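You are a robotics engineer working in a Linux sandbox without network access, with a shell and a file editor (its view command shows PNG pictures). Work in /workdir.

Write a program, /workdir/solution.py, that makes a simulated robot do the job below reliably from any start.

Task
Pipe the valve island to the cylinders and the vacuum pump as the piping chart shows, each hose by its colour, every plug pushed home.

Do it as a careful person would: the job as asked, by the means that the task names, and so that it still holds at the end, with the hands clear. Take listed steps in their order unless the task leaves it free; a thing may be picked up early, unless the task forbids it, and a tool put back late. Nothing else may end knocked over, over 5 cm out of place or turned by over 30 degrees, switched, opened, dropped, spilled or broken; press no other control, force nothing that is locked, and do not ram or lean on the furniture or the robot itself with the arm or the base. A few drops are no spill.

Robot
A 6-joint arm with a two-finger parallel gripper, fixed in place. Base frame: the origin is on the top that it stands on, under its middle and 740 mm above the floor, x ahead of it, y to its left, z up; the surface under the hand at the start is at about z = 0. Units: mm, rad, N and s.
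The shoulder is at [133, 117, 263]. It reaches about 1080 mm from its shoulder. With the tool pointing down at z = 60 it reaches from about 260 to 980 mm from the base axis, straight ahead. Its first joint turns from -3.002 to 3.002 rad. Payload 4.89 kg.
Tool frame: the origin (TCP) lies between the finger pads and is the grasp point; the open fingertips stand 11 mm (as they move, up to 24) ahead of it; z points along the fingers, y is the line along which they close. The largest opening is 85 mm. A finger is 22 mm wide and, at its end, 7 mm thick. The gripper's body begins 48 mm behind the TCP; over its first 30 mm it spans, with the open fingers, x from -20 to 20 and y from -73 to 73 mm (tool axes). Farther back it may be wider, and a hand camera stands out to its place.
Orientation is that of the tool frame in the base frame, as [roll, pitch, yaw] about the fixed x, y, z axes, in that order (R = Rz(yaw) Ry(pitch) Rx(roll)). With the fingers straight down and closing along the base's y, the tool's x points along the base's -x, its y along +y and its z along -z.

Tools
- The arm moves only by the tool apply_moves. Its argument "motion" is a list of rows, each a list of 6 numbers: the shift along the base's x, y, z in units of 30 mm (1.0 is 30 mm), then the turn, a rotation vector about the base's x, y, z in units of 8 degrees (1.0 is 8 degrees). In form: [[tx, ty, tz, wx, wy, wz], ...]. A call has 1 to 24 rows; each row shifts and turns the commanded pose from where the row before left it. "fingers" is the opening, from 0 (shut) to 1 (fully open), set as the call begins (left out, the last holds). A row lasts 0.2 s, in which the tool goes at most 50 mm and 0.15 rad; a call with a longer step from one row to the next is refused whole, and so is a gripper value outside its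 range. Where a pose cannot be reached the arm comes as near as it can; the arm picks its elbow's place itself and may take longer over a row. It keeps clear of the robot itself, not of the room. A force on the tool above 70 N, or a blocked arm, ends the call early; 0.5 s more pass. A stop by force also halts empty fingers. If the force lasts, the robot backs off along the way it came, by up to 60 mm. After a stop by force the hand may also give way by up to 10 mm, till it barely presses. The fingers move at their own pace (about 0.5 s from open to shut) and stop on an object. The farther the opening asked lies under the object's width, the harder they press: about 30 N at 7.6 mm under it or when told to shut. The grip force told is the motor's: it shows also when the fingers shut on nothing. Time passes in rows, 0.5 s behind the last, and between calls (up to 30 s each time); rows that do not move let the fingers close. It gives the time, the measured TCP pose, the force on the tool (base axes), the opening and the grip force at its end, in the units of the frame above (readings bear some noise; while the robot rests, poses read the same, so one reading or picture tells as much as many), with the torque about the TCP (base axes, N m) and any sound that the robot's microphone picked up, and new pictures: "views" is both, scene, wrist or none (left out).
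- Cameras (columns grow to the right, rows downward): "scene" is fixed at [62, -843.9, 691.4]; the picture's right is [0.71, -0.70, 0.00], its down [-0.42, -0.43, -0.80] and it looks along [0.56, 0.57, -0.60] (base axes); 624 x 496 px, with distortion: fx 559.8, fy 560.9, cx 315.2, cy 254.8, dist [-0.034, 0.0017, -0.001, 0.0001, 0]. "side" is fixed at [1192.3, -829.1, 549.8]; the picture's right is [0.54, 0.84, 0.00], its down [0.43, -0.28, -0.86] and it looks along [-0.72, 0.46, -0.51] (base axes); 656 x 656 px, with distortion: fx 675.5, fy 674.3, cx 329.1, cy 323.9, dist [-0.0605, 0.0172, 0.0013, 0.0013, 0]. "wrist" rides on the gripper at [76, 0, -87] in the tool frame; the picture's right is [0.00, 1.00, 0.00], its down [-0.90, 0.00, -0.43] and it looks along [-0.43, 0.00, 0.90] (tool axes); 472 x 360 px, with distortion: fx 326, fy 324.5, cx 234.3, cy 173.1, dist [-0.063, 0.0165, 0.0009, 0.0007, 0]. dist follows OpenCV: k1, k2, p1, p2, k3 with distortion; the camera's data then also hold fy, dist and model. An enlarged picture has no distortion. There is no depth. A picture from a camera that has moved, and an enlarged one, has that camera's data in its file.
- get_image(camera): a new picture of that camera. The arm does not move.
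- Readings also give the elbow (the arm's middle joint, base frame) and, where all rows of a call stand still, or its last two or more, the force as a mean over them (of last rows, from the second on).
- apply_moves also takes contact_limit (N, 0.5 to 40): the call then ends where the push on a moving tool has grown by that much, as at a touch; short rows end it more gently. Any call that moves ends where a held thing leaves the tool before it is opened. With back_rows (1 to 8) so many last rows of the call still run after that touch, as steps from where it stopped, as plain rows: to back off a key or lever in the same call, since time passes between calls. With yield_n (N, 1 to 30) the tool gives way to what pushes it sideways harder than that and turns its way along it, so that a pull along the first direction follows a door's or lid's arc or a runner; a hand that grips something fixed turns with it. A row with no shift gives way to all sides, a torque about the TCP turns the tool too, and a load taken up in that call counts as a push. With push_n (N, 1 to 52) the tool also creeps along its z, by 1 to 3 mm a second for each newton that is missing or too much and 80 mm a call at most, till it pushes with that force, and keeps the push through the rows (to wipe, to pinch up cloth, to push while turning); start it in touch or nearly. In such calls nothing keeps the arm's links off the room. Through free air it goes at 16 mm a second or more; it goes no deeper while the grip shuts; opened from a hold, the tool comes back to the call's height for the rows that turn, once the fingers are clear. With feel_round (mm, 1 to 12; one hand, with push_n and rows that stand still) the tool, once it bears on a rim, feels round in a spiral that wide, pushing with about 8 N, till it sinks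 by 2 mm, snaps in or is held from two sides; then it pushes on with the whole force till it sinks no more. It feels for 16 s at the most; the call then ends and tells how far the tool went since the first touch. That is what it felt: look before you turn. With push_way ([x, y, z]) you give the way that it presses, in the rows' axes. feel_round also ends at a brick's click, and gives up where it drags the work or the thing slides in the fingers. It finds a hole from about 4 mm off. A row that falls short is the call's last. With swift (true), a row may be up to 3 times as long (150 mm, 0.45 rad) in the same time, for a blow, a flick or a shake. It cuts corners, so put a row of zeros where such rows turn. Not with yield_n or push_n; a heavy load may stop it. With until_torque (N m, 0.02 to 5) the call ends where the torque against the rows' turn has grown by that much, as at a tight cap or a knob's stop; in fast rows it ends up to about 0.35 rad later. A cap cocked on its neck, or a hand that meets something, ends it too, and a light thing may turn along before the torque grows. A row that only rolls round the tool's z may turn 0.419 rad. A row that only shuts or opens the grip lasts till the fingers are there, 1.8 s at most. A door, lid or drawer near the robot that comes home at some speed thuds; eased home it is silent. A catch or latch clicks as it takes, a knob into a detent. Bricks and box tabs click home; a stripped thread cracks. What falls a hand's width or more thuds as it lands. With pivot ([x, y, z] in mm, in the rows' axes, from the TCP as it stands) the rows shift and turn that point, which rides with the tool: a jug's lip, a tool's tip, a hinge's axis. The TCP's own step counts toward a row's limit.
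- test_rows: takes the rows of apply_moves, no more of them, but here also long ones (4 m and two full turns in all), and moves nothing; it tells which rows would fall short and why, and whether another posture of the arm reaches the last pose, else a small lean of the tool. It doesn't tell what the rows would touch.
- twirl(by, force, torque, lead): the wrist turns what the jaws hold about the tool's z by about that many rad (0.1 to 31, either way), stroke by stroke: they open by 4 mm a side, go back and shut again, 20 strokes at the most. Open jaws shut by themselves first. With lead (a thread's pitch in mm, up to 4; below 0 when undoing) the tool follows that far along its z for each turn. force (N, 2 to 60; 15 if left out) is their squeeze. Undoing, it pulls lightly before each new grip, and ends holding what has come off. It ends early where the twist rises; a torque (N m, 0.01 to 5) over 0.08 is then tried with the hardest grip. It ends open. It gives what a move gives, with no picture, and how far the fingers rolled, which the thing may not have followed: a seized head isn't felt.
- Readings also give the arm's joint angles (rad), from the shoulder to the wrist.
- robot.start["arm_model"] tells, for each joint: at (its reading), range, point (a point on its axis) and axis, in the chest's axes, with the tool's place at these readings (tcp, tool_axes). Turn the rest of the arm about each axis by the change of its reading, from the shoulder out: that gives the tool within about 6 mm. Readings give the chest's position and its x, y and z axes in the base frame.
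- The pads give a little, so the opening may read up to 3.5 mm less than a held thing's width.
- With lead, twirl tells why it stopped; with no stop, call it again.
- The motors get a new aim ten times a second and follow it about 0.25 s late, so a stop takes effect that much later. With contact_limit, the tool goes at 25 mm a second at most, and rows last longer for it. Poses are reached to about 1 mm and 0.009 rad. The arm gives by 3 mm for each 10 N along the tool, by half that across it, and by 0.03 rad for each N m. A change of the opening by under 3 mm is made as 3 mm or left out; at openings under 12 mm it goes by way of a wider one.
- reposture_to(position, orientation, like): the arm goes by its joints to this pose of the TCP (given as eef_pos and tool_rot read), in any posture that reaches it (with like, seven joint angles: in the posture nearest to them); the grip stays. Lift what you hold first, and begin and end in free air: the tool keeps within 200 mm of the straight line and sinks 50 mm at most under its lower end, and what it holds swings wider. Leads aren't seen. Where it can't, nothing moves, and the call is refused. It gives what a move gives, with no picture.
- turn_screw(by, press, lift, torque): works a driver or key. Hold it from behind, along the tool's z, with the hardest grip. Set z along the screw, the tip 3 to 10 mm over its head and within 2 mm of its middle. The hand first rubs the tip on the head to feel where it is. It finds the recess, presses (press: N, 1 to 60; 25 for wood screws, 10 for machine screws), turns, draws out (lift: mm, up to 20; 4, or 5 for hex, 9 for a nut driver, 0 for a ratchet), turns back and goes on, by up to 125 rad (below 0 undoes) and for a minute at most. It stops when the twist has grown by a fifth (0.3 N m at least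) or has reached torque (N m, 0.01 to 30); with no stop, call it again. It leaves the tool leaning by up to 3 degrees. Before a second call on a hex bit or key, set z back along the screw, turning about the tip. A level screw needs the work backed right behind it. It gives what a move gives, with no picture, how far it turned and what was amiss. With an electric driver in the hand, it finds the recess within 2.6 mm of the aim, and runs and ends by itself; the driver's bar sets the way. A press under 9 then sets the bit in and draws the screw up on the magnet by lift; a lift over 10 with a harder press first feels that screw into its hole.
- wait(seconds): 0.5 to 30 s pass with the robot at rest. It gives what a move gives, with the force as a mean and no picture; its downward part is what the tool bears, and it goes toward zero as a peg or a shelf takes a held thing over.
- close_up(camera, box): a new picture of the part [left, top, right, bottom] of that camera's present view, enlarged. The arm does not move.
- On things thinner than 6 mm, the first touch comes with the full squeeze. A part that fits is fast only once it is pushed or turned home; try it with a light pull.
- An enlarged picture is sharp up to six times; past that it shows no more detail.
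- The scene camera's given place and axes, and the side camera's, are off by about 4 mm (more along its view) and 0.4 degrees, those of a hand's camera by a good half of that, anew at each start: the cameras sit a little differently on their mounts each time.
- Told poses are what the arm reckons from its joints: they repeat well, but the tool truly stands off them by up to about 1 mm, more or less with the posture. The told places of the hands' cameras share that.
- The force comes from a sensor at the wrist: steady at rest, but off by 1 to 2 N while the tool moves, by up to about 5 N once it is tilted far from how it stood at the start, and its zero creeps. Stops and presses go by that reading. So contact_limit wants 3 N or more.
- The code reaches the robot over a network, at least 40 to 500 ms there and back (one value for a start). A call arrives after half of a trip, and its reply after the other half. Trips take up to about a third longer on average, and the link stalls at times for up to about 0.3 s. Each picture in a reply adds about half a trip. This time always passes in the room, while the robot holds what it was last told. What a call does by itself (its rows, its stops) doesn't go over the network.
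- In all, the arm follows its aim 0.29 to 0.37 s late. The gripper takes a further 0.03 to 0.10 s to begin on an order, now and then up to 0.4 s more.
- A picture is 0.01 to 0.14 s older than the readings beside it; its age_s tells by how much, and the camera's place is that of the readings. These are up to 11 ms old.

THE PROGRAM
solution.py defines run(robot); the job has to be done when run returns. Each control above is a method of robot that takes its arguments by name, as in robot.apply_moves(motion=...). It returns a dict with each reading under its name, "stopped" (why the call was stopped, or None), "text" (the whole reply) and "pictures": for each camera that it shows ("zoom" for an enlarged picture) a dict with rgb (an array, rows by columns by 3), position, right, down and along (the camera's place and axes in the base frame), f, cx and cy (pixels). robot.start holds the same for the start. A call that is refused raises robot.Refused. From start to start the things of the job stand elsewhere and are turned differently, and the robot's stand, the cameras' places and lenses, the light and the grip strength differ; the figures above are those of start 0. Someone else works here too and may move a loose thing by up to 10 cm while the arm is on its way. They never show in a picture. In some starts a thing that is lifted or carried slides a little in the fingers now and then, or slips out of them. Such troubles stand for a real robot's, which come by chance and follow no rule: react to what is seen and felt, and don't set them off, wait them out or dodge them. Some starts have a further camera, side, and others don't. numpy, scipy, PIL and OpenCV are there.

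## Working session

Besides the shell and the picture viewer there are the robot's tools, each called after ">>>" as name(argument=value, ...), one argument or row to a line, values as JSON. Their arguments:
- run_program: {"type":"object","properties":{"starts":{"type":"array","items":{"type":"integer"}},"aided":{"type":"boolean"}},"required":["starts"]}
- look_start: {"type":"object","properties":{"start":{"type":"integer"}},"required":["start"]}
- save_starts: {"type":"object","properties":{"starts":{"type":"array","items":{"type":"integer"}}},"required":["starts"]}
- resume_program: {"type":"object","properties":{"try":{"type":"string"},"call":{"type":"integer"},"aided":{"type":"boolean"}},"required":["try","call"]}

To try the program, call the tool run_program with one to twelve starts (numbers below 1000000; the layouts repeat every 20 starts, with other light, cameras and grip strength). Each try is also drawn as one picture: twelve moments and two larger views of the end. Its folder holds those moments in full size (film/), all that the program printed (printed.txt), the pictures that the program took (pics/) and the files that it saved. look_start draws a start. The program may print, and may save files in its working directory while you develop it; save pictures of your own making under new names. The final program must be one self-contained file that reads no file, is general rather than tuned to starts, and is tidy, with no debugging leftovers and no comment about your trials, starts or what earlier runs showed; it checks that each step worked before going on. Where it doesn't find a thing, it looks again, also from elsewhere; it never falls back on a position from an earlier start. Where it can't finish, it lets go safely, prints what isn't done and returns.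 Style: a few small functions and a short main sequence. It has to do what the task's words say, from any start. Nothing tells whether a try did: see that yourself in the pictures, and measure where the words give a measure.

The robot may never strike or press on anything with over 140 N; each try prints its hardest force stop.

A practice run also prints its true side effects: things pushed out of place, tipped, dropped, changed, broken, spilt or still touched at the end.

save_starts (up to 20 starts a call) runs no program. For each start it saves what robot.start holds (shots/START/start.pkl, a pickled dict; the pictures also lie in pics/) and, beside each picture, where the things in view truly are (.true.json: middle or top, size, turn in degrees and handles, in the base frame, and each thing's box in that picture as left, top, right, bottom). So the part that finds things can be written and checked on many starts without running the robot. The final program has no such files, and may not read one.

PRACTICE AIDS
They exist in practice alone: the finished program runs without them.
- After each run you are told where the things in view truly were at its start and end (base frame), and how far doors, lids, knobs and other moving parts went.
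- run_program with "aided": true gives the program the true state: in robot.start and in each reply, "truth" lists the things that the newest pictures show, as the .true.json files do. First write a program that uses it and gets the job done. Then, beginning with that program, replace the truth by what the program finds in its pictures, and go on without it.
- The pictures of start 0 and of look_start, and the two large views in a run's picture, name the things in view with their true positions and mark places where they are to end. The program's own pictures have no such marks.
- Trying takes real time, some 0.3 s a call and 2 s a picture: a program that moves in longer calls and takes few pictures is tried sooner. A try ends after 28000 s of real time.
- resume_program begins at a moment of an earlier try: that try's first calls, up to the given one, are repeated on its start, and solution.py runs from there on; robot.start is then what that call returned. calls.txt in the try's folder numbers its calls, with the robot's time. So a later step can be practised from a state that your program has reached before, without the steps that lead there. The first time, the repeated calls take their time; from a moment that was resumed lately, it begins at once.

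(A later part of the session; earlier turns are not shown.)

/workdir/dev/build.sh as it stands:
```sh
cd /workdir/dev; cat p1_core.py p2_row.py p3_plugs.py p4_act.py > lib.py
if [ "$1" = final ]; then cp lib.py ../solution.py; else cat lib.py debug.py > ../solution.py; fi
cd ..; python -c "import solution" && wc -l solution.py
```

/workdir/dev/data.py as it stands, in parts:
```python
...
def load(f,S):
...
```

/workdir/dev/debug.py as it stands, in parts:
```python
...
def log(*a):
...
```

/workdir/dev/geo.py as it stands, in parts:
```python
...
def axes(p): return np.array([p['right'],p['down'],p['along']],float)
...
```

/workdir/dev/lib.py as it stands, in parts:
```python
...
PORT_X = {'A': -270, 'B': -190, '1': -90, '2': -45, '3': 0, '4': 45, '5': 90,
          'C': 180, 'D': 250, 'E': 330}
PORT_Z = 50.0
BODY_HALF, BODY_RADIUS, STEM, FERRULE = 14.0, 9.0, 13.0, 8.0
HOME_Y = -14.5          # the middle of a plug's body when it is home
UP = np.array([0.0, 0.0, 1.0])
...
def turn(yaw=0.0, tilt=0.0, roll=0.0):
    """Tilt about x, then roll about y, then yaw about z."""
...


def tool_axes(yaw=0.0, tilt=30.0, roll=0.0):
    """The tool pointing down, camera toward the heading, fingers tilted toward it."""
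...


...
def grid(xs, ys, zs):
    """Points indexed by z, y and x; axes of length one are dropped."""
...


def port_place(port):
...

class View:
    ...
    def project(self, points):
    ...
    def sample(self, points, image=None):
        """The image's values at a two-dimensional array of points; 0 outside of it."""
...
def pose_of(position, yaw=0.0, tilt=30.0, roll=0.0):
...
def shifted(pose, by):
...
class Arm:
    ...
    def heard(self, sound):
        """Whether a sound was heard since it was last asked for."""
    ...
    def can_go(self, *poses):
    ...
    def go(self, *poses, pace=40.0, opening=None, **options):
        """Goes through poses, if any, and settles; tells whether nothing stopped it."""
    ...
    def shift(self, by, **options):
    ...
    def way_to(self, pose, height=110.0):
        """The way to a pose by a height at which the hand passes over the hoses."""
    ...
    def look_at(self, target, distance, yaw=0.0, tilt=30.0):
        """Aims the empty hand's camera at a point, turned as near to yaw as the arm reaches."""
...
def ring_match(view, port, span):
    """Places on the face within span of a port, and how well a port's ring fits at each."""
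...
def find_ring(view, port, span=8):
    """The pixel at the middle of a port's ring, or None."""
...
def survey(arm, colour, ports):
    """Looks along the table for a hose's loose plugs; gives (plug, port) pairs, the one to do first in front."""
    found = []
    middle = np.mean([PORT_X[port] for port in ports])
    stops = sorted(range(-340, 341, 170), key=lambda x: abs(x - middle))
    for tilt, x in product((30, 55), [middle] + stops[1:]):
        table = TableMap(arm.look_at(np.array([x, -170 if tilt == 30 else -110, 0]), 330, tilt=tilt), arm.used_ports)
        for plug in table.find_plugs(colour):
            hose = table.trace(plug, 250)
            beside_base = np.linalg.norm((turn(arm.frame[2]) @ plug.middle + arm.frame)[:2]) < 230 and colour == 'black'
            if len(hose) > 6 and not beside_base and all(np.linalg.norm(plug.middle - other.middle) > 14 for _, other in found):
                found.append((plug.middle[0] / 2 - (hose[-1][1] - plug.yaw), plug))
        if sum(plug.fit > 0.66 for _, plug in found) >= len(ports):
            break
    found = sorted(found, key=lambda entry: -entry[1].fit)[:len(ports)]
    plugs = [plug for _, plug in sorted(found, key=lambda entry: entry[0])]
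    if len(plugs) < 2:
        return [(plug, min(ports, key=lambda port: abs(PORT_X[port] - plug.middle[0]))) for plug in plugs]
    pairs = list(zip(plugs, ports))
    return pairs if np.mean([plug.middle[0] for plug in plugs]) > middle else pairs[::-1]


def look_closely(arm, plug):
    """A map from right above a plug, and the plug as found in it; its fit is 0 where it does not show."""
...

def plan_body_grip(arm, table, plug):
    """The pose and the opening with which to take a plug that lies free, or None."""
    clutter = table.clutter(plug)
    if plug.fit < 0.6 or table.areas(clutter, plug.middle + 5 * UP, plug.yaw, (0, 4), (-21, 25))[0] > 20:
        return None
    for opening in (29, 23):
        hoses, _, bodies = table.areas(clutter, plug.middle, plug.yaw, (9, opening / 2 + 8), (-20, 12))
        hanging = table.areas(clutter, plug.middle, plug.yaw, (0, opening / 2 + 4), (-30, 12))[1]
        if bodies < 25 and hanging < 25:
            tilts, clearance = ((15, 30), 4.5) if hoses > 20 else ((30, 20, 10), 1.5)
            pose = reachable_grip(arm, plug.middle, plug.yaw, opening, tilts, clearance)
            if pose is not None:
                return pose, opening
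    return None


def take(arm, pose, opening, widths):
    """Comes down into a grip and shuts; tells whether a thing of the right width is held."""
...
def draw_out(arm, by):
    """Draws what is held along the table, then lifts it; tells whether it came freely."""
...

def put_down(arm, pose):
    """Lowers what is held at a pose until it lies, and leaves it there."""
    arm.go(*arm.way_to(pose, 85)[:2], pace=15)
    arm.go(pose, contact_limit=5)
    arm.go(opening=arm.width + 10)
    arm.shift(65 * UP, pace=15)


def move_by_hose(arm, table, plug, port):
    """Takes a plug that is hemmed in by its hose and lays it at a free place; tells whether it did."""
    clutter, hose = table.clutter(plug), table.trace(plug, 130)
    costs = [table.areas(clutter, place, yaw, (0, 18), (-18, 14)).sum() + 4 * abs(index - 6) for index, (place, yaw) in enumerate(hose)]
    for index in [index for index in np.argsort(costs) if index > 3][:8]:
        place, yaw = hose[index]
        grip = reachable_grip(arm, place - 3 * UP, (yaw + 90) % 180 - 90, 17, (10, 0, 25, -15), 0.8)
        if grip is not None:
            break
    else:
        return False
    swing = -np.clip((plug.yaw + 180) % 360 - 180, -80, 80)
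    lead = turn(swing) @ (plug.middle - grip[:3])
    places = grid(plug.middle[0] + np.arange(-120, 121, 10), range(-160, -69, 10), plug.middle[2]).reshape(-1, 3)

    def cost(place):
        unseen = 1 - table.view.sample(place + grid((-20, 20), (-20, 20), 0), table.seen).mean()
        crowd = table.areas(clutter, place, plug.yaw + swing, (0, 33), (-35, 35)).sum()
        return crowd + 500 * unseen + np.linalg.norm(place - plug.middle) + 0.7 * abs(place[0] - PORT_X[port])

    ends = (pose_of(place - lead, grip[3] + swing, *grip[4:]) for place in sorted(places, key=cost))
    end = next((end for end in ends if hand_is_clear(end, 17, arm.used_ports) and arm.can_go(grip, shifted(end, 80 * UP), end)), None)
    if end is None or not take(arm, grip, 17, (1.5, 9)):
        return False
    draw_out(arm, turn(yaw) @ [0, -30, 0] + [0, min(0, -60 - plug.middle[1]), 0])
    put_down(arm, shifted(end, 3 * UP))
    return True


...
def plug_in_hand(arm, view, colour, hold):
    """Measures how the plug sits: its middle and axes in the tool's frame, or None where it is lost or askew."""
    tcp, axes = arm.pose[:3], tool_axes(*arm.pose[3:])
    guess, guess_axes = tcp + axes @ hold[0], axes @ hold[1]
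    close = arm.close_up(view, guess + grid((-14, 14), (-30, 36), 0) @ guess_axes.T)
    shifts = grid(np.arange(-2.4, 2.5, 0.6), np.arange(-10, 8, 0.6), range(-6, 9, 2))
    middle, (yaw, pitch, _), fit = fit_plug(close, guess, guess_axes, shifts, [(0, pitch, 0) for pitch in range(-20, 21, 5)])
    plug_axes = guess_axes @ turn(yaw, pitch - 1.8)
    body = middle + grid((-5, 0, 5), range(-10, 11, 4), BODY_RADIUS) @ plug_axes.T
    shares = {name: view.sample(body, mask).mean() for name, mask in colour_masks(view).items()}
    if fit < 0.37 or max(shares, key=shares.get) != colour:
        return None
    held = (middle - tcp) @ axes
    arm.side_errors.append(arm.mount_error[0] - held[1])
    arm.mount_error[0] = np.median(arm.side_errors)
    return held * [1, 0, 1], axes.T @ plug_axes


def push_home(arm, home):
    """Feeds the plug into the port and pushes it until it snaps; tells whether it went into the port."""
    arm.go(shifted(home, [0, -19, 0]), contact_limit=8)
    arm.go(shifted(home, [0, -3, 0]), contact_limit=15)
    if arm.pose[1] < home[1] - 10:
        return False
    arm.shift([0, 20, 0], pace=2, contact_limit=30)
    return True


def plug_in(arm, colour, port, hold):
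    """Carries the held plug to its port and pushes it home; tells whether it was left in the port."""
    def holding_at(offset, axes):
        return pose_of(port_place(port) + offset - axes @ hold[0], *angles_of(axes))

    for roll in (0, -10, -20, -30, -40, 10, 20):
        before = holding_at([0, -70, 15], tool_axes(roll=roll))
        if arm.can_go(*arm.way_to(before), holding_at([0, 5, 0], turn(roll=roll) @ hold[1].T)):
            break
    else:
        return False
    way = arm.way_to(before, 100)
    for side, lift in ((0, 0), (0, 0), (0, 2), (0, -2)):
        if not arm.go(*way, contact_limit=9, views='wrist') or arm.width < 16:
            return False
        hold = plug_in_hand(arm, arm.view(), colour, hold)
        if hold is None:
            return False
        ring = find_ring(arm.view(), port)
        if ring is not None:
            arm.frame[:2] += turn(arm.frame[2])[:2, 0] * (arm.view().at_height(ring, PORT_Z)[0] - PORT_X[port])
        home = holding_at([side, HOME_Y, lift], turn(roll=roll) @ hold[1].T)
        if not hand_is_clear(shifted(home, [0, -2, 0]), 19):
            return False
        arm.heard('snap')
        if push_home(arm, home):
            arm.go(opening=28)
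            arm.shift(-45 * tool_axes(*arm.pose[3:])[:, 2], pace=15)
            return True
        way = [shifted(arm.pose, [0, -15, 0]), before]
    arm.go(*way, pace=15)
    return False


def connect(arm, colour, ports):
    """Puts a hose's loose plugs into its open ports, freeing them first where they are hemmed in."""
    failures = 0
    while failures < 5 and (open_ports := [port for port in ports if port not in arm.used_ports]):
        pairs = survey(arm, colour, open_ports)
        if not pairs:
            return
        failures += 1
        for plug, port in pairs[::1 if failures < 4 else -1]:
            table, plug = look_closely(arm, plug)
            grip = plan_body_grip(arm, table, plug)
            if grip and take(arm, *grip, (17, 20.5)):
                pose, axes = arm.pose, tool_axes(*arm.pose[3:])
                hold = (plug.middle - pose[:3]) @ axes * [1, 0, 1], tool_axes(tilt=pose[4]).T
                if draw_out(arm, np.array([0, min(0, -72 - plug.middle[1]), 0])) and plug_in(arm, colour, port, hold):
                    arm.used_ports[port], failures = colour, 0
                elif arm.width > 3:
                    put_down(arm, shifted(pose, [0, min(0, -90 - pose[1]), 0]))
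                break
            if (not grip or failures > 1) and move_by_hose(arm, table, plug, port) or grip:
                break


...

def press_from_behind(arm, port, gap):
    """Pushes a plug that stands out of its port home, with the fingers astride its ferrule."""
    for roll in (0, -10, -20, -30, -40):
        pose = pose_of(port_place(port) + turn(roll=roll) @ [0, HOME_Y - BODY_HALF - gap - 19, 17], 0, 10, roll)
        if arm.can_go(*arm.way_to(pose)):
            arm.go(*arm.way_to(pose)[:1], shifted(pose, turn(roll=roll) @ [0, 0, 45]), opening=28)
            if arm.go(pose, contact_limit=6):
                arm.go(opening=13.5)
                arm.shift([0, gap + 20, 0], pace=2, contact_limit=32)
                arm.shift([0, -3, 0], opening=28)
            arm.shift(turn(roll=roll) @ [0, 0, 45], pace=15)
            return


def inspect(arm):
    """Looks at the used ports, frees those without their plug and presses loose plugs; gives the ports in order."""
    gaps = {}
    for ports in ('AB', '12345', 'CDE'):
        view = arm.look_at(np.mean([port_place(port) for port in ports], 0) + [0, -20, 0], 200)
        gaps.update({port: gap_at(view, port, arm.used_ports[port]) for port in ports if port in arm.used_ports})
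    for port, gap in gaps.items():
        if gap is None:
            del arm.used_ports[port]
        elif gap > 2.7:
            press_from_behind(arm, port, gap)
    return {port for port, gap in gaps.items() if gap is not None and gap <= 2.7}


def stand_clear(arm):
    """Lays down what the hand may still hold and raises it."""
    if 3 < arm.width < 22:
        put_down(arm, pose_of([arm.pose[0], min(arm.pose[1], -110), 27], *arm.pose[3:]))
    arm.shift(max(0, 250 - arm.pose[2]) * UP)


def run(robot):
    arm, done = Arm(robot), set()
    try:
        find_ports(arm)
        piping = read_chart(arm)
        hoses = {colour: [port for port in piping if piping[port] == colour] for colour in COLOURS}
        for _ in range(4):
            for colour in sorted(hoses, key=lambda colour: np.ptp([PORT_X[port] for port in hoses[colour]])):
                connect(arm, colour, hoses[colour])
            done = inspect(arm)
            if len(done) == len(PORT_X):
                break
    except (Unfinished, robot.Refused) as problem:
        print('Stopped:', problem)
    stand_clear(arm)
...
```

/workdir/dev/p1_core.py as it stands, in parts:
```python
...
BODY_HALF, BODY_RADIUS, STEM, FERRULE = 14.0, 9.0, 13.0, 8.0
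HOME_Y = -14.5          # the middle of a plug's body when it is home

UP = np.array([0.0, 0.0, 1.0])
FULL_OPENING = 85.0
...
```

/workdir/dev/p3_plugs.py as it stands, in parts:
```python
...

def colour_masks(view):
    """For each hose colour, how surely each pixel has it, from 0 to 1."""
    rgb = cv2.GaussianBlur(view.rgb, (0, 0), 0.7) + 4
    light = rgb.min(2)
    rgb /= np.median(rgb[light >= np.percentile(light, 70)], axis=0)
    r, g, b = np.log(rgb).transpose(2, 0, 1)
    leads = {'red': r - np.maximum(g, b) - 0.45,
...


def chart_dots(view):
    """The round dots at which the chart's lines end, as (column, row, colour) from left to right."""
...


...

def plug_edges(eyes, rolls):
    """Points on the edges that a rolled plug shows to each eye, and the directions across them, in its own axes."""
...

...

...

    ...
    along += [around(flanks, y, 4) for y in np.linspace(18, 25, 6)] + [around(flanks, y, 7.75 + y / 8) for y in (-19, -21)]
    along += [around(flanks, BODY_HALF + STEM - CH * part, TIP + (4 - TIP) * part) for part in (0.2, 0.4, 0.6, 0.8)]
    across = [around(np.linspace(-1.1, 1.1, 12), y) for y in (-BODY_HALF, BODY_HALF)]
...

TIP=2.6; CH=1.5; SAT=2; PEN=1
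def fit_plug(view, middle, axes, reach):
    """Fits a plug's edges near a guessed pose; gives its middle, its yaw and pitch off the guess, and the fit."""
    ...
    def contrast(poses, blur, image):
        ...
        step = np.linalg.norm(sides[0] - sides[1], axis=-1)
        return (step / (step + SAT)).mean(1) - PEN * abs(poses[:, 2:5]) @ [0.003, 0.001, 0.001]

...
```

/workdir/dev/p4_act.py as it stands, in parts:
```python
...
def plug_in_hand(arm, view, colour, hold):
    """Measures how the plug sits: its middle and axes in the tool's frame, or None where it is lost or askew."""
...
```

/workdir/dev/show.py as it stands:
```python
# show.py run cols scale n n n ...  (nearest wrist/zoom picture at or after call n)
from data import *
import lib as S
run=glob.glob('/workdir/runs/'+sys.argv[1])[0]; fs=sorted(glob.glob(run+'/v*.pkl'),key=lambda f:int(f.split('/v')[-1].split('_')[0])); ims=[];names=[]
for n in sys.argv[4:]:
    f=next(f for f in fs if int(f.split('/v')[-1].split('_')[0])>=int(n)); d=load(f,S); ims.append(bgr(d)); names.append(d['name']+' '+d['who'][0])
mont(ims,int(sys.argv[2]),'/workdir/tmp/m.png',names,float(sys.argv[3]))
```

View /workdir/tmp/m.png

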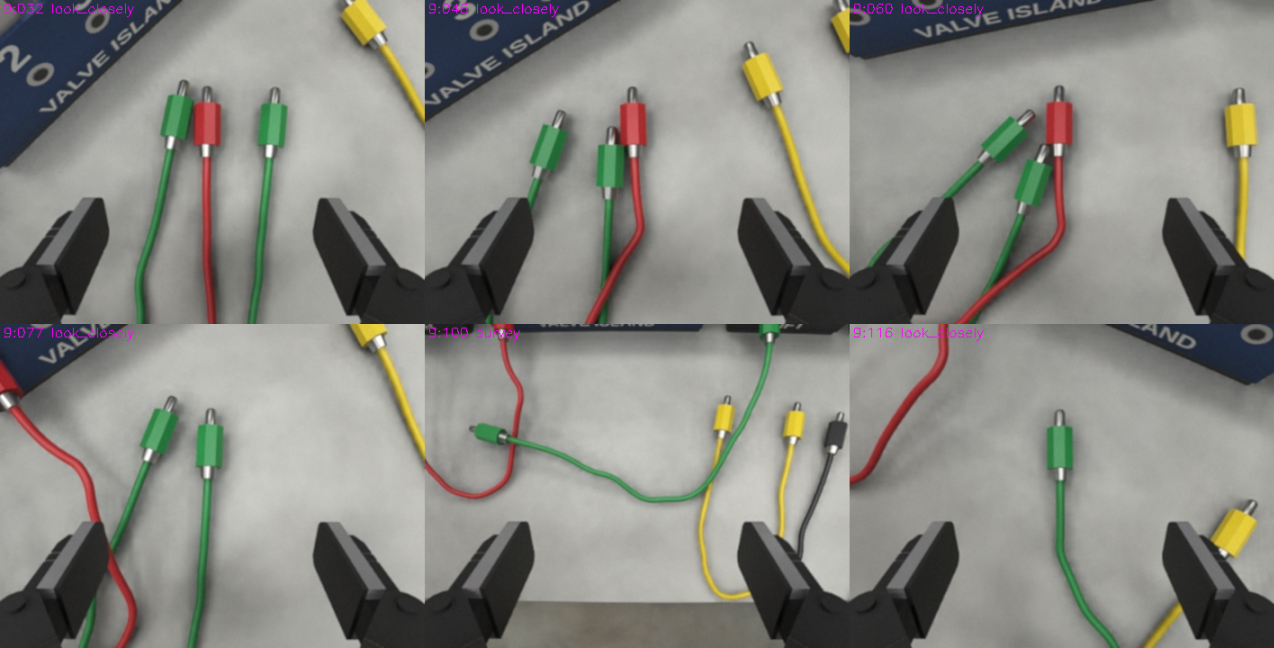

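```bash
cd /workdir/dev; python - <<'E'
s=open('p1_core.py').read()
s=s.replace("BODY_HALF, BODY_RADIUS, STEM, FERRULE = 14.0, 9.0, 13.0, 8.0","BODY_HALF, BODY_RADIUS, STEM, CHAMFER, FERRULE = 14.0, 9.0, 13.0, 1.5, 8.0")
open('p1_core.py','w').write(s)
s=open('p3_plugs.py').read()
s=s.replace("TIP=2.6; CH=1.5; SAT=2; PEN=1\n","\n").replace("(step + SAT)","(step + 2)").replace("PEN * ","").replace("TIP + (4 - TIP) * part","2.6 + 1.4 * part").replace(", TIP)",", 2.6)").replace("- CH","- CHAMFER")
s=s.replace('''def colour_masks(view):
    """For each hose colour, how surely each pixel has it, from 0 to 1."""
    rgb = cv2.GaussianBlur(view.rgb, (0, 0), 0.7) + 4
    light = rgb.min(2)
    rgb /= np.median(rgb[light >= np.percentile(light, 70)], axis=0)
''','''def balanced(view):
    """A picture's colours, scaled so that its light parts are a white of 1."""
    rgb = cv2.GaussianBlur(view.rgb, (0, 0), 0.7) + 4
    light = rgb.min(2)
    return rgb / np.median(rgb[light >= np.percentile(light, 70)], axis=0)


def colour_masks(view):
    """For each hose colour, how surely each pixel has it, from 0 to 1."""
    rgb = balanced(view)
''')
s=s.replace('''def plug_edges(''','''def body_colour(view, middle, axes):
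    """The colour that a picture shows on a plug's body at this pose, or None."""
    body = middle + grid((-7, -5, 0, 5, 7), range(-10, 9, 3), 6) @ axes.T
    shares = {colour: view.sample(body, mask).mean() for colour, mask in colour_masks(view).items()}
    shares['black'] = 0.5 * (np.median(view.sample(body, balanced(view))) < 0.62)
    return max(shares, key=shares.get) if max(shares.values()) >= 0.5 else None


def plug_edges(''')
open('p3_plugs.py','w').write(s)

s=open('p4_act.py').read()
def rep(a,b):
    global s
    assert a in s, a
    s=s.replace(a,b)
def cut(a,b,new):
    global s
    s=s[:s.index(a)]+new+s[s.index(b):]
cut('def put_down','def move_by_hose','''def put_down(arm, pose):
    """Lays what is held down at a pose, or short of it where its hose snags, and leaves it there."""
    arm.go(*arm.way_to(pose, 85)[:2], contact_limit=6)
    arm.shift((pose[2] - arm.pose[2]) * UP, contact_limit=5)
    arm.go(opening=arm.width + 10)
    arm.shift(65 * UP, pace=15)


''')
rep('''    swing = -np.clip((plug.yaw + 180) % 360 - 180, -80, 80)
''','''    swing = np.clip(np.clip(plug.yaw, -50, 50) - plug.yaw, -70, 70)
''')
rep("0.7 * abs(place[0] - PORT_X[port])","1.5 * abs(place[0] - PORT_X[port])")
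cut("    shifts = grid(np.arange(-2.4","    held = (middle - tcp)",'''    middle, angles, fit = fit_plug(close, guess, guess_axes, 6)
    plug_axes = guess_axes @ turn(*angles)
    if fit < 0.35 or body_colour(view, middle, plug_axes) != colour:
        return None
''')
cut('def push_home','def plug_in(','''def press_from_behind(arm, port, gap):
    """Pushes a plug that stands out of its port home, with the fingers astride its ferrule."""
    for roll in (0, -10, -20, -30, -40):
        pose = pose_of(port_place(port) + turn(roll=roll) @ [0, HOME_Y - BODY_HALF - gap - 19, 17], 0, 10, roll)
        above = shifted(pose, turn(roll=roll) @ [0, 0, 45])
        if arm.can_go(*arm.way_to(above), pose):
            arm.go(*arm.way_to(above), opening=28)
            if arm.go(pose, contact_limit=6):
                arm.go(opening=13.5)
                arm.shift([0, gap + 22, 0], pace=2, contact_limit=32)
                arm.shift([0, -3, 0], opening=28)
            arm.go(above, pace=15)
            return


def push_home(arm, port, home):
    """Feeds the plug into a port, pushes it until it snaps and lets go; False where it misses the port."""
    arm.heard('snap')
    arm.go(shifted(home, [0, -19, 0]), contact_limit=8)
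    arm.go(shifted(home, [0, -3, 0]), contact_limit=15)
    if arm.pose[1] < home[1] - 10 or arm.width < 16:
        return False
    arm.shift([0, 28, 0], pace=2, contact_limit=26)
    arm.go(opening=28)
    arm.shift(-45 * tool_axes(*arm.pose[3:])[:, 2], pace=15)
    if not arm.heard('snap'):
        press_from_behind(arm, port, 7)
    return True


''')
rep('''    for side, lift in ((0, 0), (0, 0), (0, 2), (0, -2)):''','''    for lift in (0, 0, -2, 2):''')
rep('[side, HOME_Y, lift]','[0, HOME_Y, lift]')
cut("        arm.heard('snap')\n        if push_home","        way = [shifted",'''        if push_home(arm, port, home):
            return True
''')
cut('def connect','def stand_clear','''def fetch(arm, plug, port, grip, opening):
    """Takes a plug by its body and plugs it in, or else lays it back; tells whether it is in."""
    if not take(arm, grip, opening, (17, 20.5)):
        return False
    pose = arm.pose
    hold = (plug.middle - pose[:3]) @ tool_axes(*pose[3:]) * [1, 0, 1], tool_axes(tilt=pose[4]).T
    back = np.array([0, min(0, -72 - plug.middle[1]), 0])
    if draw_out(arm, back) and plug_in(arm, plug.colour, port, hold):
        arm.used_ports[port] = plug.colour
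    elif arm.width > 3:
        put_down(arm, shifted(pose, back))
    return port in arm.used_ports


def connect(arm, colour, ports):
    """Puts a hose's loose plugs into its open ports, freeing them first where they are hemmed in."""
    misses = hemmed = choice = 0
    for _ in range(10):
        if arm.heard('pop'):
            inspect(arm)
        open_ports = [port for port in ports if port not in arm.used_ports]
        pairs = survey(arm, colour, open_ports) if open_ports else []
        if not pairs:
            return
        plug, port = pairs[choice % len(pairs)]
        table, plug = look_closely(arm, plug)
        grip = plan_body_grip(arm, table, plug, 25 + 20 * hemmed ** 2) if misses < 2 else None
        if grip:
            misses, hemmed = 0 if fetch(arm, plug, port, *grip) else misses + 1, 0
        else:
            misses, hemmed = 0, hemmed + 1
            choice += not move_by_hose(arm, table, plug, port)


# ---------------------------------------------------------------- checking the work

def gap_at(view, port, colour):
    """How far a plug of this colour stands out of its home in a port, or None where none is seen."""
    home = port_place(port) + [0, HOME_Y, 0]
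    middle, _, fit = fit_plug(view, home, np.eye(3), 1)
    return home[1] - middle[1] if fit > 0.3 and body_colour(view, middle, np.eye(3)) == colour else None


def inspect(arm):
    """Looks at the used ports, strikes off empty ones and presses loose plugs; gives those with their plug home."""
    gaps = {}
    for ports, tilt in product(('AB', '12345', 'CDE'), (45, 32)):
        unsure = [port for port in ports if port in arm.used_ports and gaps.get(port) is None]
        if unsure:
            view = arm.look_at(np.mean([port_place(port) for port in unsure], 0) + [0, -15, 0], 210, tilt=tilt)
        for port in unsure:
            if find_ring(view, port, 3) is None:
                gaps[port] = gap_at(view, port, arm.used_ports[port])
            else:
                del arm.used_ports[port]
    gaps = {port: gap for port, gap in gaps.items() if gap is not None}
    for port, gap in gaps.items():
        if gap > 2.7:
            press_from_behind(arm, port, gap)
    return {port for port, gap in gaps.items() if gap <= 2.7}


''')
rep('def plan_body_grip(arm, table, plug):','def plan_body_grip(arm, table, plug, tolerance):')
rep("(-21, 25))[0] > 20:","(-21, 25))[0] > tolerance:")
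rep("if bodies < 25 and hanging < 25:","if max(bodies, hanging) < tolerance:")
rep("np.ptp([PORT_X[port] for port in hoses[colour]])","max(abs(PORT_X[port]) for port in hoses[colour])")
rep("if len(hose) > 6 and not beside_base","if plug.fit > 0.6 and len(hose) > 6 and not beside_base")
open('p4_act.py','w').write(s)
E
sh build.sh; cat > t_insp.py <<'E'
from data import *
import lib as S
np.set_printoptions(precision=2,suppress=True,linewidth=200)
R={}
for f in sorted(glob.glob(sys.argv[1]+'/v*wrist.pkl')):
    d=load(f,S); v=d['view']
    if d['who'][0]!='inspect' and not (d['who'][0]=='connect'): continue
    for port in S.PORT_X:
        px=v.project(S.port_place(port)+[0,-20,0])
        if not(40<px[0]<430 and 30<px[1]<200): continue
        near=[p for p in d['plugs'] if np.linalg.norm(p[1]-S.port_place(port)+[0,14,0])<12]
        ring=S.ring_match(v,port,3)[1].max()
        home=S.port_place(port)+[0,S.HOME_Y,0]; m,_,q=S.fit_plug(v,home,np.eye(3),1); col=S.body_colour(v,m,np.eye(3))
        key=(d['who'][0],'empty' if not near else 'home' if near[0][1][1]>-15 else 'loose')
        err=m[1]+2.5-near[0][1][1] if near else 0
        R.setdefault(key,[]).append((ring,q,err))
        if near and (col!=near[0][0] or abs(err)>2 or q<.32): print(d['name'],port,near[0][0],col,'%.2f %.1f'%(q,err))
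for k,v in R.items(): print(k,len(v),*np.percentile(v,[0,5,50,95,100],axis=0).T)
E
python t_insp.py '/workdir/runs/007*'
```

```text
867 solution.py
9:157 B red red 0.32 -1.3
9:174 4 green green 0.32 -0.5
9:226 2 blue blue 0.31 -0.8
9:226 5 black black 0.28 -1.2
9:243 E black black 0.30 -0.8
9:247 E black black 0.30 -0.7
9:263 E black black 0.30 -0.9
9:271 A blue blue 0.28 -0.7
9:414 A blue blue 0.29 -0.7
9:418 E black black 0.37 -8.7
9:540 A blue blue 0.29 -0.7
9:666 A blue blue 0.29 -0.6
('connect', 'empty') 63 [0.95 0.95 0.97 0.98 0.98] [0.16 0.19 0.25 0.31 0.33] [0. 0. 0. 0. 0.]
('connect', 'home') 31 [-0.08  0.02  0.17  0.32  0.34] [0.28 0.3  0.35 0.39 0.41] [-1.5  -1.22  0.68  1.18  1.58]
('inspect', 'home') 77 [-0.19 -0.13  0.09  0.22  0.36] [0.28 0.32 0.37 0.45 0.47] [-8.7  -1.41 -0.27  0.64  0.91]
('inspect', 'loose') 1 [0.43 0.43 0.43 0.43 0.43] [0.54 0.54 0.54 0.54 0.54] [0.09 0.09 0.09 0.09 0.09]
('inspect', 'empty') 2 [0.75 0.76 0.81 0.85 0.86] [0.23 0.23 0.24 0.24 0.24] [0. 0. 0. 0. 0.]
('connect', 'loose') 1 [0.72 0.72 0.72 0.72 0.72] [0.33 0.33 0.33 0.33 0.33] [-0.76 -0.76 -0.76 -0.76 -0.76]
```

```bash
cd /workdir/dev; cat > ed.py <<'E'
class Ed:
    def __init__(s,f): s.f='/workdir/dev/'+f; s.s=open(s.f).read()
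    def rep(s,a,b):
        assert a in s.s, a
        s.s=s.s.replace(a,b); open(s.f,'w').write(s.s)
    def cut(s,a,b,new):
        i=s.s.index(a); j=s.s.index(b,i) if b else len(s.s)
        s.s=s.s[:i]+new+s.s[j:]; open(s.f,'w').write(s.s)
E
python - <<'E'
from ed import Ed
e=Ed('p3_plugs.py')
e.cut('def body_colour','def plug_edges','')
e.rep('def chart_dots','''def colour_at(view, points):
    """The hose colour that a picture shows at most of these points, or None."""
    shares = {colour: view.sample(points, mask).mean() for colour, mask in colour_masks(view).items()}
    shares['black'] = 0.5 * (np.median(view.sample(points, balanced(view))) < 0.62)
    return max(shares, key=shares.get) if max(shares.values()) >= 0.5 else None


def chart_dots''')
e=Ed('p4_act.py')
e.rep('''    if fit < 0.35 or body_colour(view, middle, plug_axes) != colour:''','''    if fit < 0.35 or colour_at(view, middle + grid(range(-6, 7, 3), range(-10, 9, 3), 6) @ plug_axes.T) != colour:''')
e.rep('''    middle, _, fit = fit_plug(view, home, np.eye(3), 1)
    return home[1] - middle[1] if fit > 0.3 and body_colour(view, middle, np.eye(3)) == colour else None
''','''    middle = fit_plug(view, home, np.eye(3), 1)[0]
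    body, hose = grid(range(-6, 7, 3), range(-10, 9, 3), 6), grid((-1, 0, 1), range(-30, -25), 0)
    return home[1] - middle[1] if colour_at(view, middle + body) == colour_at(view, middle + hose) == colour else None
''')
e.rep('''            if find_ring(view, port, 3) is None:
                gaps[port] = gap_at(view, port, arm.used_ports[port])
            else:
                del arm.used_ports[port]
''','''            gaps[port] = gap_at(view, port, arm.used_ports[port])
            if (gaps[port] or 0) < LOOSE and find_ring(view, port, 3) is not None:
                del arm.used_ports[port], gaps[port]
''')
e.rep("gap > 2.7","gap >= LOOSE"); e.rep("gap <= 2.7","gap < LOOSE")
Ed('p1_core.py').rep('''when it is home
''','''when it is home
LOOSE = 2.7             # a plug that stands this much farther out has not snapped in
''')
E
sh build.sh; cat > sum.py <<'E'
import sys,glob,re
for run in sorted(glob.glob('/workdir/runs/'+sys.argv[1]+'*'),key=lambda r:int(r.split('start')[1])):
    t=open(run+'/log.txt').read(); c=lambda p:len(re.findall(p,t,re.M))
    last=re.findall(r'^  #(\d+) \S+ ([\d.]+) ',t,re.M)[-1]
    ev=dict(snap=c(' snap'),pop=c(' pop'),thud=c('thud'),hosemove=c('^move_by_hose.*True'),hosefail=c('^move_by_hose.*False'),takefail=c('^take.*False'),snag=c('^draw_out.*False'),lost=c('^plug_in_hand.*None'),miss=c('^push_home.*False'),infail=c(r'^plug_in .*False'),press=c('^press_from'),insp=c('^inspect'),left=c('left the'),oor=c('OUT-OF'),unseen=c(r'^look_closely.* 0\)\)$'),nogap=c('^gap_at.*None'))
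    print(run.split('/')[-1],*last,' '.join('%s=%d'%kv for kv in ev.items() if kv[1]))
E
```

```text
867 solution.py
```

>>> run_program(
  starts=[0,6,10,12,13,15,16,17],
  aided=true,
)

```text
start 0: the program ran to its end; ended at 477 s after 232 calls; force stops 0; side effects: none; picture: runs/008_start0/film.png
truly, at the start (base frame, mm): blue air hose middle [348.0, -387.0, 4.0]; blue hose plug middle [249.0, -314.0, 9.0], turned 34.0 degrees; blue hose plug middle [316.0, -269.0, 9.0], turned 34.0 degrees; red air hose middle [463.0, -373.0, 4.0]; red hose plug middle [401.0, -267.0, 9.0], turned 11.0 degrees; red hose plug middle [480.0, -252.0, 9.0], turned 11.0 degrees; green air hose middle [583.0, -399.0, 4.0]; green hose plug middle [545.0, -283.0, 9.0], turned -1.0 degrees; green hose plug middle [625.0, -284.0, 9.0], turned -1.0 degrees; yellow air hose middle [766.0, -417.0, 4.0]; yellow hose plug middle [683.0, -329.0, 9.0], turned 21.0 degrees; yellow hose plug middle [758.0, -292.0, 9.0], turned 23.0 degrees; black air hose middle [812.0, -469.0, 7.0]; black hose plug middle [869.0, -371.0, 10.0], turned -46.0 degrees; black hose plug middle [889.0, -380.0, 10.0], turned -25.0 degrees; piping chart middle [445.0, 38.0, 133.0], turned 4.0 degrees
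truly, at the end (base frame, mm): blue air hose middle [393.0, -305.0, 35.0]; blue hose plug middle [280.0, -202.0, 50.0], turned 0.0 degrees; blue hose plug middle [505.0, -202.0, 50.0], turned 0.0 degrees; red air hose middle [409.0, -314.0, 27.0]; red hose plug middle [360.0, -202.0, 50.0], turned 0.0 degrees; red hose plug middle [460.0, -202.0, 50.0], turned 0.0 degrees; green air hose middle [663.0, -313.0, 26.0]; green hose plug middle [595.0, -202.0, 50.0], turned 0.0 degrees; green hose plug middle [730.0, -202.0, 50.0], turned 0.0 degrees; yellow air hose middle [676.0, -300.0, 35.0]; yellow hose plug middle [550.0, -202.0, 50.0], turned 1.0 degrees; yellow hose plug middle [800.0, -202.0, 50.0], turned -1.0 degrees; black air hose middle [759.0, -303.0, 38.0]; black hose plug middle [640.0, -202.0, 50.0], turned 1.0 degrees; black hose plug middle [880.0, -202.0, 50.0], turned -1.0 degrees

start 6: the program ran to its end; ended at 444 s after 198 calls; force stops 0; side effects: none; picture: runs/008_start6/film.png
truly, at the start (base frame, mm): blue air hose middle [-3.0, -490.0, 4.0]; blue hose plug middle [28.0, -371.0, 9.0], turned -34.0 degrees; blue hose plug middle [95.0, -416.0, 9.0], turned -34.0 degrees; red air hose middle [322.0, -533.0, 4.0]; red hose plug middle [245.0, -438.0, 9.0], turned 20.0 degrees; red hose plug middle [320.0, -411.0, 9.0], turned 20.0 degrees; green air hose middle [383.0, -459.0, 4.0]; green hose plug middle [334.0, -338.0, 9.0], turned -12.0 degrees; green hose plug middle [412.0, -354.0, 9.0], turned -12.0 degrees; yellow air hose middle [541.0, -493.0, 4.0]; yellow hose plug middle [539.0, -371.0, 9.0], turned -18.0 degrees; yellow hose plug middle [615.0, -396.0, 9.0], turned -18.0 degrees; black air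 hose middle [741.0, -475.0, 4.0]; black hose plug middle [684.0, -367.0, 9.0], turned 9.0 degrees; black hose plug middle [763.0, -354.0, 9.0], turned 9.0 degrees
truly, at the end (base frame, mm): blue air hose middle [244.0, -403.0, 30.0]; blue hose plug middle [130.0, -302.0, 50.0], turned 1.0 degrees; blue hose plug middle [355.0, -302.0, 50.0], turned -1.0 degrees; red air hose middle [259.0, -415.0, 32.0]; red hose plug middle [210.0, -302.0, 50.0], turned 0.0 degrees; red hose plug middle [310.0, -302.0, 50.0], turned 0.0 degrees; green air hose middle [533.0, -409.0, 28.0]; green hose plug middle [445.0, -302.0, 50.0], turned 0.0 degrees; green hose plug middle [580.0, -302.0, 50.0], turned -1.0 degrees; yellow air hose middle [525.0, -400.0, 35.0]; yellow hose plug middle [400.0, -302.0, 50.0], turned 1.0 degrees; yellow hose plug middle [650.0, -302.0, 50.0], turned -1.0 degrees; black air hose middle [609.0, -403.0, 36.0]; black hose plug middle [490.0, -302.0, 50.0], turned 1.0 degrees; black hose plug middle [730.0, -302.0, 50.0], turned -1.0 degrees; piping chart middle [520.0, -40.0, 133.0], turned 3.0 degrees

start 10: the program ran to its end; ended at 405 s after 204 calls; force stops 0; side effects: none; picture: runs/008_start10/film.png
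truly, at the start (base frame, mm): blue air hose middle [341.0, -399.0, 6.0]; blue hose plug middle [311.0, -275.0, 9.0], turned -4.0 degrees; blue hose plug middle [408.0, -295.0, 10.0], turned -13.0 degrees; red air hose middle [399.0, -297.0, 4.0]; red hose plug middle [357.0, -183.0, 9.0], turned 1.0 degrees; red hose plug middle [436.0, -181.0, 9.0], turned 2.0 degrees; green air hose middle [587.0, -354.0, 4.0]; green hose plug middle [547.0, -238.0, 9.0], turned 0.0 degrees; green hose plug middle [627.0, -238.0, 9.0], turned 0.0 degrees; yellow air hose middle [704.0, -425.0, 4.0]; yellow hose plug middle [649.0, -313.0, 10.0], turned 9.0 degrees; yellow hose plug middle [735.0, -306.0, 10.0], turned 4.0 degrees; black air hose middle [800.0, -317.0, 4.0]; black hose plug middle [828.0, -199.0, 9.0], turned -32.0 degrees; black hose plug middle [897.0, -239.0, 9.0], turned -33.0 degrees; piping chart middle [602.0, 99.0, 133.0], turned -4.0 degrees
truly, at the end (base frame, mm): blue air hose middle [394.0, -255.0, 34.0]; blue hose plug middle [280.0, -152.0, 50.0], turned 1.0 degrees; blue hose plug middle [505.0, -152.0, 50.0], turned -1.0 degrees; red air hose middle [410.0, -264.0, 27.0]; red hose plug middle [360.0, -152.0, 50.0], turned 0.0 degrees; red hose plug middle [460.0, -152.0, 50.0], turned 0.0 degrees; green air hose middle [663.0, -263.0, 28.0]; green hose plug middle [595.0, -152.0, 50.0], turned 0.0 degrees; green hose plug middle [730.0, -152.0, 50.0], turned 0.0 degrees; yellow air hose middle [674.0, -249.0, 28.0]; yellow hose plug middle [550.0, -152.0, 50.0], turned 0.0 degrees; yellow hose plug middle [799.0, -152.0, 49.0], turned -2.0 degrees; black air hose middle [759.0, -252.0, 34.0]; black hose plug middle [640.0, -152.0, 50.0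], turned 1.0 degrees; black hose plug middle [880.0, -152.0, 50.0], turned -1.0 degrees; piping chart middle [602.0, 99.0, 133.0], turned -4.0 degrees

start 12: the program ran to its end; ended at 459 s after 234 calls; force stops 0; side effects: none; picture: runs/008_start12/film.png
truly, at the start (base frame, mm): blue air hose middle [240.0, -418.0, 4.0]; blue hose plug middle [182.0, -310.0, 9.0], turned 9.0 degrees; blue hose plug middle [261.0, -297.0, 9.0], turned 9.0 degrees; red air hose middle [324.0, -494.0, 6.0]; red hose plug middle [298.0, -389.0, 12.0], turned -155.0 degrees; red hose plug middle [359.0, -388.0, 10.0], turned 152.0 degrees; green air hose middle [476.0, -454.0, 4.0]; green hose plug middle [464.0, -338.0, 9.0], turned -14.0 degrees; green hose plug middle [523.0, -341.0, 9.0], turned -6.0 degrees; yellow air hose middle [650.0, -490.0, 4.0]; yellow hose plug middle [622.0, -371.0, 9.0], turned -6.0 degrees; yellow hose plug middle [702.0, -379.0, 9.0], turned -6.0 degrees; black air hose middle [842.0, -447.0, 4.0]; black hose plug middle [759.0, -357.0, 9.0], turned 23.0 degrees; black hose plug middle [833.0, -325.0, 9.0], turned 23.0 degrees; piping chart middle [443.0, 30.0, 133.0], turned 1.0 degrees
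truly, at the end (base frame, mm): blue air hose middle [343.0, -354.0, 31.0]; blue hose plug middle [230.0, -252.0, 50.0], turned 0.0 degrees; blue hose plug middle [455.0, -252.0, 50.0], turned -1.0 degrees; red air hose middle [360.0, -366.0, 38.0]; red hose plug middle [410.0, -252.0, 50.0], turned 180.0 degrees; red hose plug middle [310.0, -252.0, 50.0], turned -180.0 degrees; green air hose middle [612.0, -363.0, 26.0]; green hose plug middle [545.0, -252.0, 50.0], turned 0.0 degrees; green hose plug middle [680.0, -252.0, 49.0], turned -1.0 degrees; yellow air hose middle [625.0, -350.0, 35.0]; yellow hose plug middle [500.0, -252.0, 50.0], turned 1.0 degrees; yellow hose plug middle [750.0, -252.0, 50.0], turned 0.0 degrees; black air hose middle [709.0, -353.0, 37.0]; black hose plug middle [590.0, -252.0, 50.0], turned 1.0 degrees; black hose plug middle [830.0, -252.0, 50.0], turned -1.0 degrees; piping chart middle [497.0, 0.0, 133.0], turned 6.0 degrees

start 13: the program ran to its end; ended at 967 s after 516 calls; force stops 0; side effects: none; picture: runs/008_start13/film.png
truly, at the start (base frame, mm): blue air hose middle [226.0, -347.0, 4.0]; blue hose plug middle [198.0, -228.0, 9.0], turned -6.0 degrees; blue hose plug middle [278.0, -236.0, 9.0], turned -6.0 degrees; red air hose middle [478.0, -460.0, 6.0]; red hose plug middle [473.0, -334.0, 9.0], turned -16.0 degrees; red hose plug middle [556.0, -367.0, 10.0], turned -20.0 degrees; green air hose middle [539.0, -360.0, 4.0]; green hose plug middle [486.0, -247.0, 9.0], turned 7.0 degrees; green hose plug middle [566.0, -242.0, 9.0], turned 7.0 degrees; yellow air hose middle [729.0, -366.0, 4.0]; yellow hose plug middle [658.0, -266.0, 9.0], turned 16.0 degrees; yellow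 hose plug middle [735.0, -243.0, 9.0], turned 16.0 degrees; black air hose middle [845.0, -448.0, 4.0]; black hose plug middle [794.0, -337.0, 9.0], turned 6.0 degrees; black hose plug middle [873.0, -329.0, 9.0], turned 6.0 degrees; piping chart middle [438.0, 42.0, 133.0], turned 7.0 degrees
truly, at the end (base frame, mm): blue air hose middle [393.0, -303.0, 29.0]; blue hose plug middle [280.0, -202.0, 50.0], turned 1.0 degrees; blue hose plug middle [505.0, -202.0, 50.0], turned -1.0 degrees; red air hose middle [409.0, -315.0, 31.0]; red hose plug middle [360.0, -202.0, 50.0], turned 0.0 degrees; red hose plug middle [460.0, -202.0, 50.0], turned 0.0 degrees; green air hose middle [672.0, -313.0, 24.0]; green hose plug middle [595.0, -203.0, 49.0], turned 1.0 degrees; green hose plug middle [730.0, -202.0, 49.0], turned 0.0 degrees; yellow air hose middle [682.0, -299.0, 37.0]; yellow hose plug middle [551.0, -202.0, 50.0], turned 2.0 degrees; yellow hose plug middle [799.0, -202.0, 50.0], turned -2.0 degrees; black air hose middle [760.0, -303.0, 33.0]; black hose plug middle [641.0, -202.0, 50.0], turned 2.0 degrees; black hose plug middle [879.0, -202.0, 50.0], turned -2.0 degrees; piping chart middle [493.0, 25.0, 133.0], turned 7.0 degrees

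start 15: the program ran to its end; ended at 459 s after 219 calls; force stops 0; side effects: none; picture: runs/008_start15/film.png
truly, at the start (base frame, mm): blue air hose middle [340.0, -362.0, 4.0]; blue hose plug middle [247.0, -290.0, 9.0], turned 31.0 degrees; blue hose plug middle [309.0, -239.0, 9.0], turned 30.0 degrees; red air hose middle [405.0, -379.0, 7.0]; red hose plug middle [361.0, -264.0, 10.0], turned 4.0 degrees; red hose plug middle [442.0, -263.0, 10.0], turned 1.0 degrees; green air hose middle [489.0, -315.0, 4.0]; green hose plug middle [463.0, -192.0, 9.0], turned -10.0 degrees; green hose plug middle [542.0, -207.0, 9.0], turned -11.0 degrees; yellow air hose middle [677.0, -329.0, 4.0]; yellow hose plug middle [713.0, -213.0, 9.0], turned -37.0 degrees; yellow hose plug middle [778.0, -260.0, 9.0], turned -37.0 degrees; black air hose middle [882.0, -394.0, 4.0]; black hose plug middle [849.0, -276.0, 9.0], turned -3.0 degrees; black hose plug middle [929.0, -281.0, 9.0], turned -3.0 degrees
truly, at the end (base frame, mm): blue air hose middle [393.0, -254.0, 34.0]; blue hose plug middle [280.0, -152.0, 50.0], turned 0.0 degrees; blue hose plug middle [505.0, -152.0, 50.0], turned 0.0 degrees; red air hose middle [410.0, -264.0, 27.0]; red hose plug middle [360.0, -152.0, 50.0], turned 0.0 degrees; red hose plug middle [460.0, -152.0, 50.0], turned 0.0 degrees; green air hose middle [667.0, -261.0, 27.0]; green hose plug middle [595.0, -152.0, 50.0], turned 0.0 degrees; green hose plug middle [729.0, -152.0, 50.0], turned -2.0 degrees; yellow air hose middle [674.0, -250.0, 34.0]; yellow hose plug middle [550.0, -152.0, 50.0], turned 1.0 degrees; yellow hose plug middle [799.0, -152.0, 50.0], turned -2.0 degrees; black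 air hose middle [760.0, -252.0, 35.0]; black hose plug middle [640.0, -152.0, 50.0], turned 1.0 degrees; black hose plug middle [880.0, -152.0, 50.0], turned 0.0 degrees; piping chart middle [678.0, 106.0, 133.0], turned -4.0 degrees

start 16: the program ran to its end; ended at 1090 s after 621 calls; force stops 0; side effects: none; picture: runs/008_start16/film.png
truly, at the start (base frame, mm): blue air hose middle [277.0, -440.0, 4.0]; blue hose plug middle [175.0, -371.0, 9.0], turned 37.0 degrees; blue hose plug middle [239.0, -323.0, 9.0], turned 37.0 degrees; red air hose middle [474.0, -495.0, 4.0]; red hose plug middle [371.0, -434.0, 9.0], turned 38.0 degrees; red hose plug middle [426.0, -380.0, 9.0], turned 41.0 degrees; green air hose middle [526.0, -478.0, 8.0]; green hose plug middle [525.0, -358.0, 10.0], turned -20.0 degrees; green hose plug middle [598.0, -378.0, 10.0], turned -17.0 degrees; yellow air hose middle [703.0, -448.0, 4.0]; yellow hose plug middle [659.0, -334.0, 9.0], turned 2.0 degrees; yellow hose plug middle [739.0, -332.0, 9.0], turned 2.0 degrees; black air hose middle [886.0, -536.0, 4.0]; black hose plug middle [833.0, -426.0, 9.0], turned 7.0 degrees; black hose plug middle [913.0, -417.0, 9.0], turned 7.0 degrees; piping chart middle [553.0, -38.0, 133.0], turned 3.0 degrees
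truly, at the end (base frame, mm): blue air hose middle [394.0, -405.0, 34.0]; blue hose plug middle [280.0, -302.0, 50.0], turned 1.0 degrees; blue hose plug middle [505.0, -302.0, 50.0], turned 0.0 degrees; red air hose middle [410.0, -414.0, 27.0]; red hose plug middle [360.0, -302.0, 50.0], turned 0.0 degrees; red hose plug middle [460.0, -302.0, 50.0], turned 0.0 degrees; green air hose middle [664.0, -413.0, 25.0]; green hose plug middle [595.0, -302.0, 50.0], turned 0.0 degrees; green hose plug middle [730.0, -302.0, 49.0], turned 0.0 degrees; yellow air hose middle [675.0, -400.0, 34.0]; yellow hose plug middle [551.0, -302.0, 50.0], turned 2.0 degrees; yellow hose plug middle [800.0, -302.0, 50.0], turned 0.0 degrees; black air hose middle [754.0, -403.0, 37.0]; black hose plug middle [641.0, -303.0, 50.0], turned 2.0 degrees; black hose plug middle [879.0, -303.0, 50.0], turned -3.0 degrees; piping chart middle [553.0, -38.0, 133.0], turned 3.0 degrees

start 17: the program ran to its end; ended at 404 s after 204 calls; force stops 0; side effects: none; picture: runs/008_start17/film.png
truly, at the start (base frame, mm): blue air hose middle [316.0, -542.0, 6.0]; blue hose plug middle [280.0, -427.0, 9.0], turned -2.0 degrees; blue hose plug middle [354.0, -425.0, 10.0], turned -1.0 degrees; red air hose middle [369.0, -457.0, 4.0]; red hose plug middle [322.0, -344.0, 9.0], turned 3.0 degrees; red hose plug middle [402.0, -340.0, 9.0], turned 4.0 degrees; green air hose middle [525.0, -511.0, 6.0]; green hose plug middle [449.0, -424.0, 10.0], turned 21.0 degrees; green hose plug middle [496.0, -393.0, 10.0], turned 31.0 degrees; yellow air hose middle [558.0, -573.0, 4.0]; yellow hose plug middle [505.0, -463.0, 9.0], turned 6.0 degrees; yellow hose plug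 middle [584.0, -453.0, 9.0], turned 7.0 degrees; black air hose middle [886.0, -519.0, 4.0]; black hose plug middle [807.0, -425.0, 9.0], turned 21.0 degrees; black hose plug middle [881.0, -396.0, 9.0], turned 21.0 degrees
truly, at the end (base frame, mm): blue air hose middle [343.0, -405.0, 34.0]; blue hose plug middle [230.0, -302.0, 50.0], turned 1.0 degrees; blue hose plug middle [455.0, -302.0, 50.0], turned -1.0 degrees; red air hose middle [360.0, -414.0, 27.0]; red hose plug middle [310.0, -302.0, 50.0], turned 0.0 degrees; red hose plug middle [410.0, -302.0, 50.0], turned 0.0 degrees; green air hose middle [617.0, -413.0, 26.0]; green hose plug middle [546.0, -302.0, 50.0], turned 2.0 degrees; green hose plug middle [680.0, -302.0, 49.0], turned 0.0 degrees; yellow air hose middle [625.0, -400.0, 35.0]; yellow hose plug middle [500.0, -302.0, 50.0], turned 1.0 degrees; yellow hose plug middle [750.0, -302.0, 50.0], turned -1.0 degrees; black air hose middle [709.0, -403.0, 37.0]; black hose plug middle [590.0, -302.0, 50.0], turned 0.0 degrees; black hose plug middle [830.0, -302.0, 50.0], turned -1.0 degrees
```

```bash
cd /workdir/dev; python sum.py 008
```

```text
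008_start0 232 477.3 snap=10 hosemove=2 insp=1
008_start6 198 444.1 snap=10 insp=1
008_start10 204 405.0 snap=10 hosemove=1 insp=1
008_start12 234 458.7 snap=10 hosemove=1 miss=1 press=1 insp=1
008_start13 516 967.0 snap=11 pop=1 hosemove=14 takefail=4 snag=9 insp=3 unseen=8 nogap=1
008_start15 219 459.4 snap=10 hosemove=2 insp=1
008_start16 621 1089.5 snap=11 pop=1 hosemove=15 hosefail=17 takefail=17 snag=14 press=3 insp=5 unseen=8 nogap=1
008_start17 204 404.1 snap=10 hosemove=1 insp=1
```

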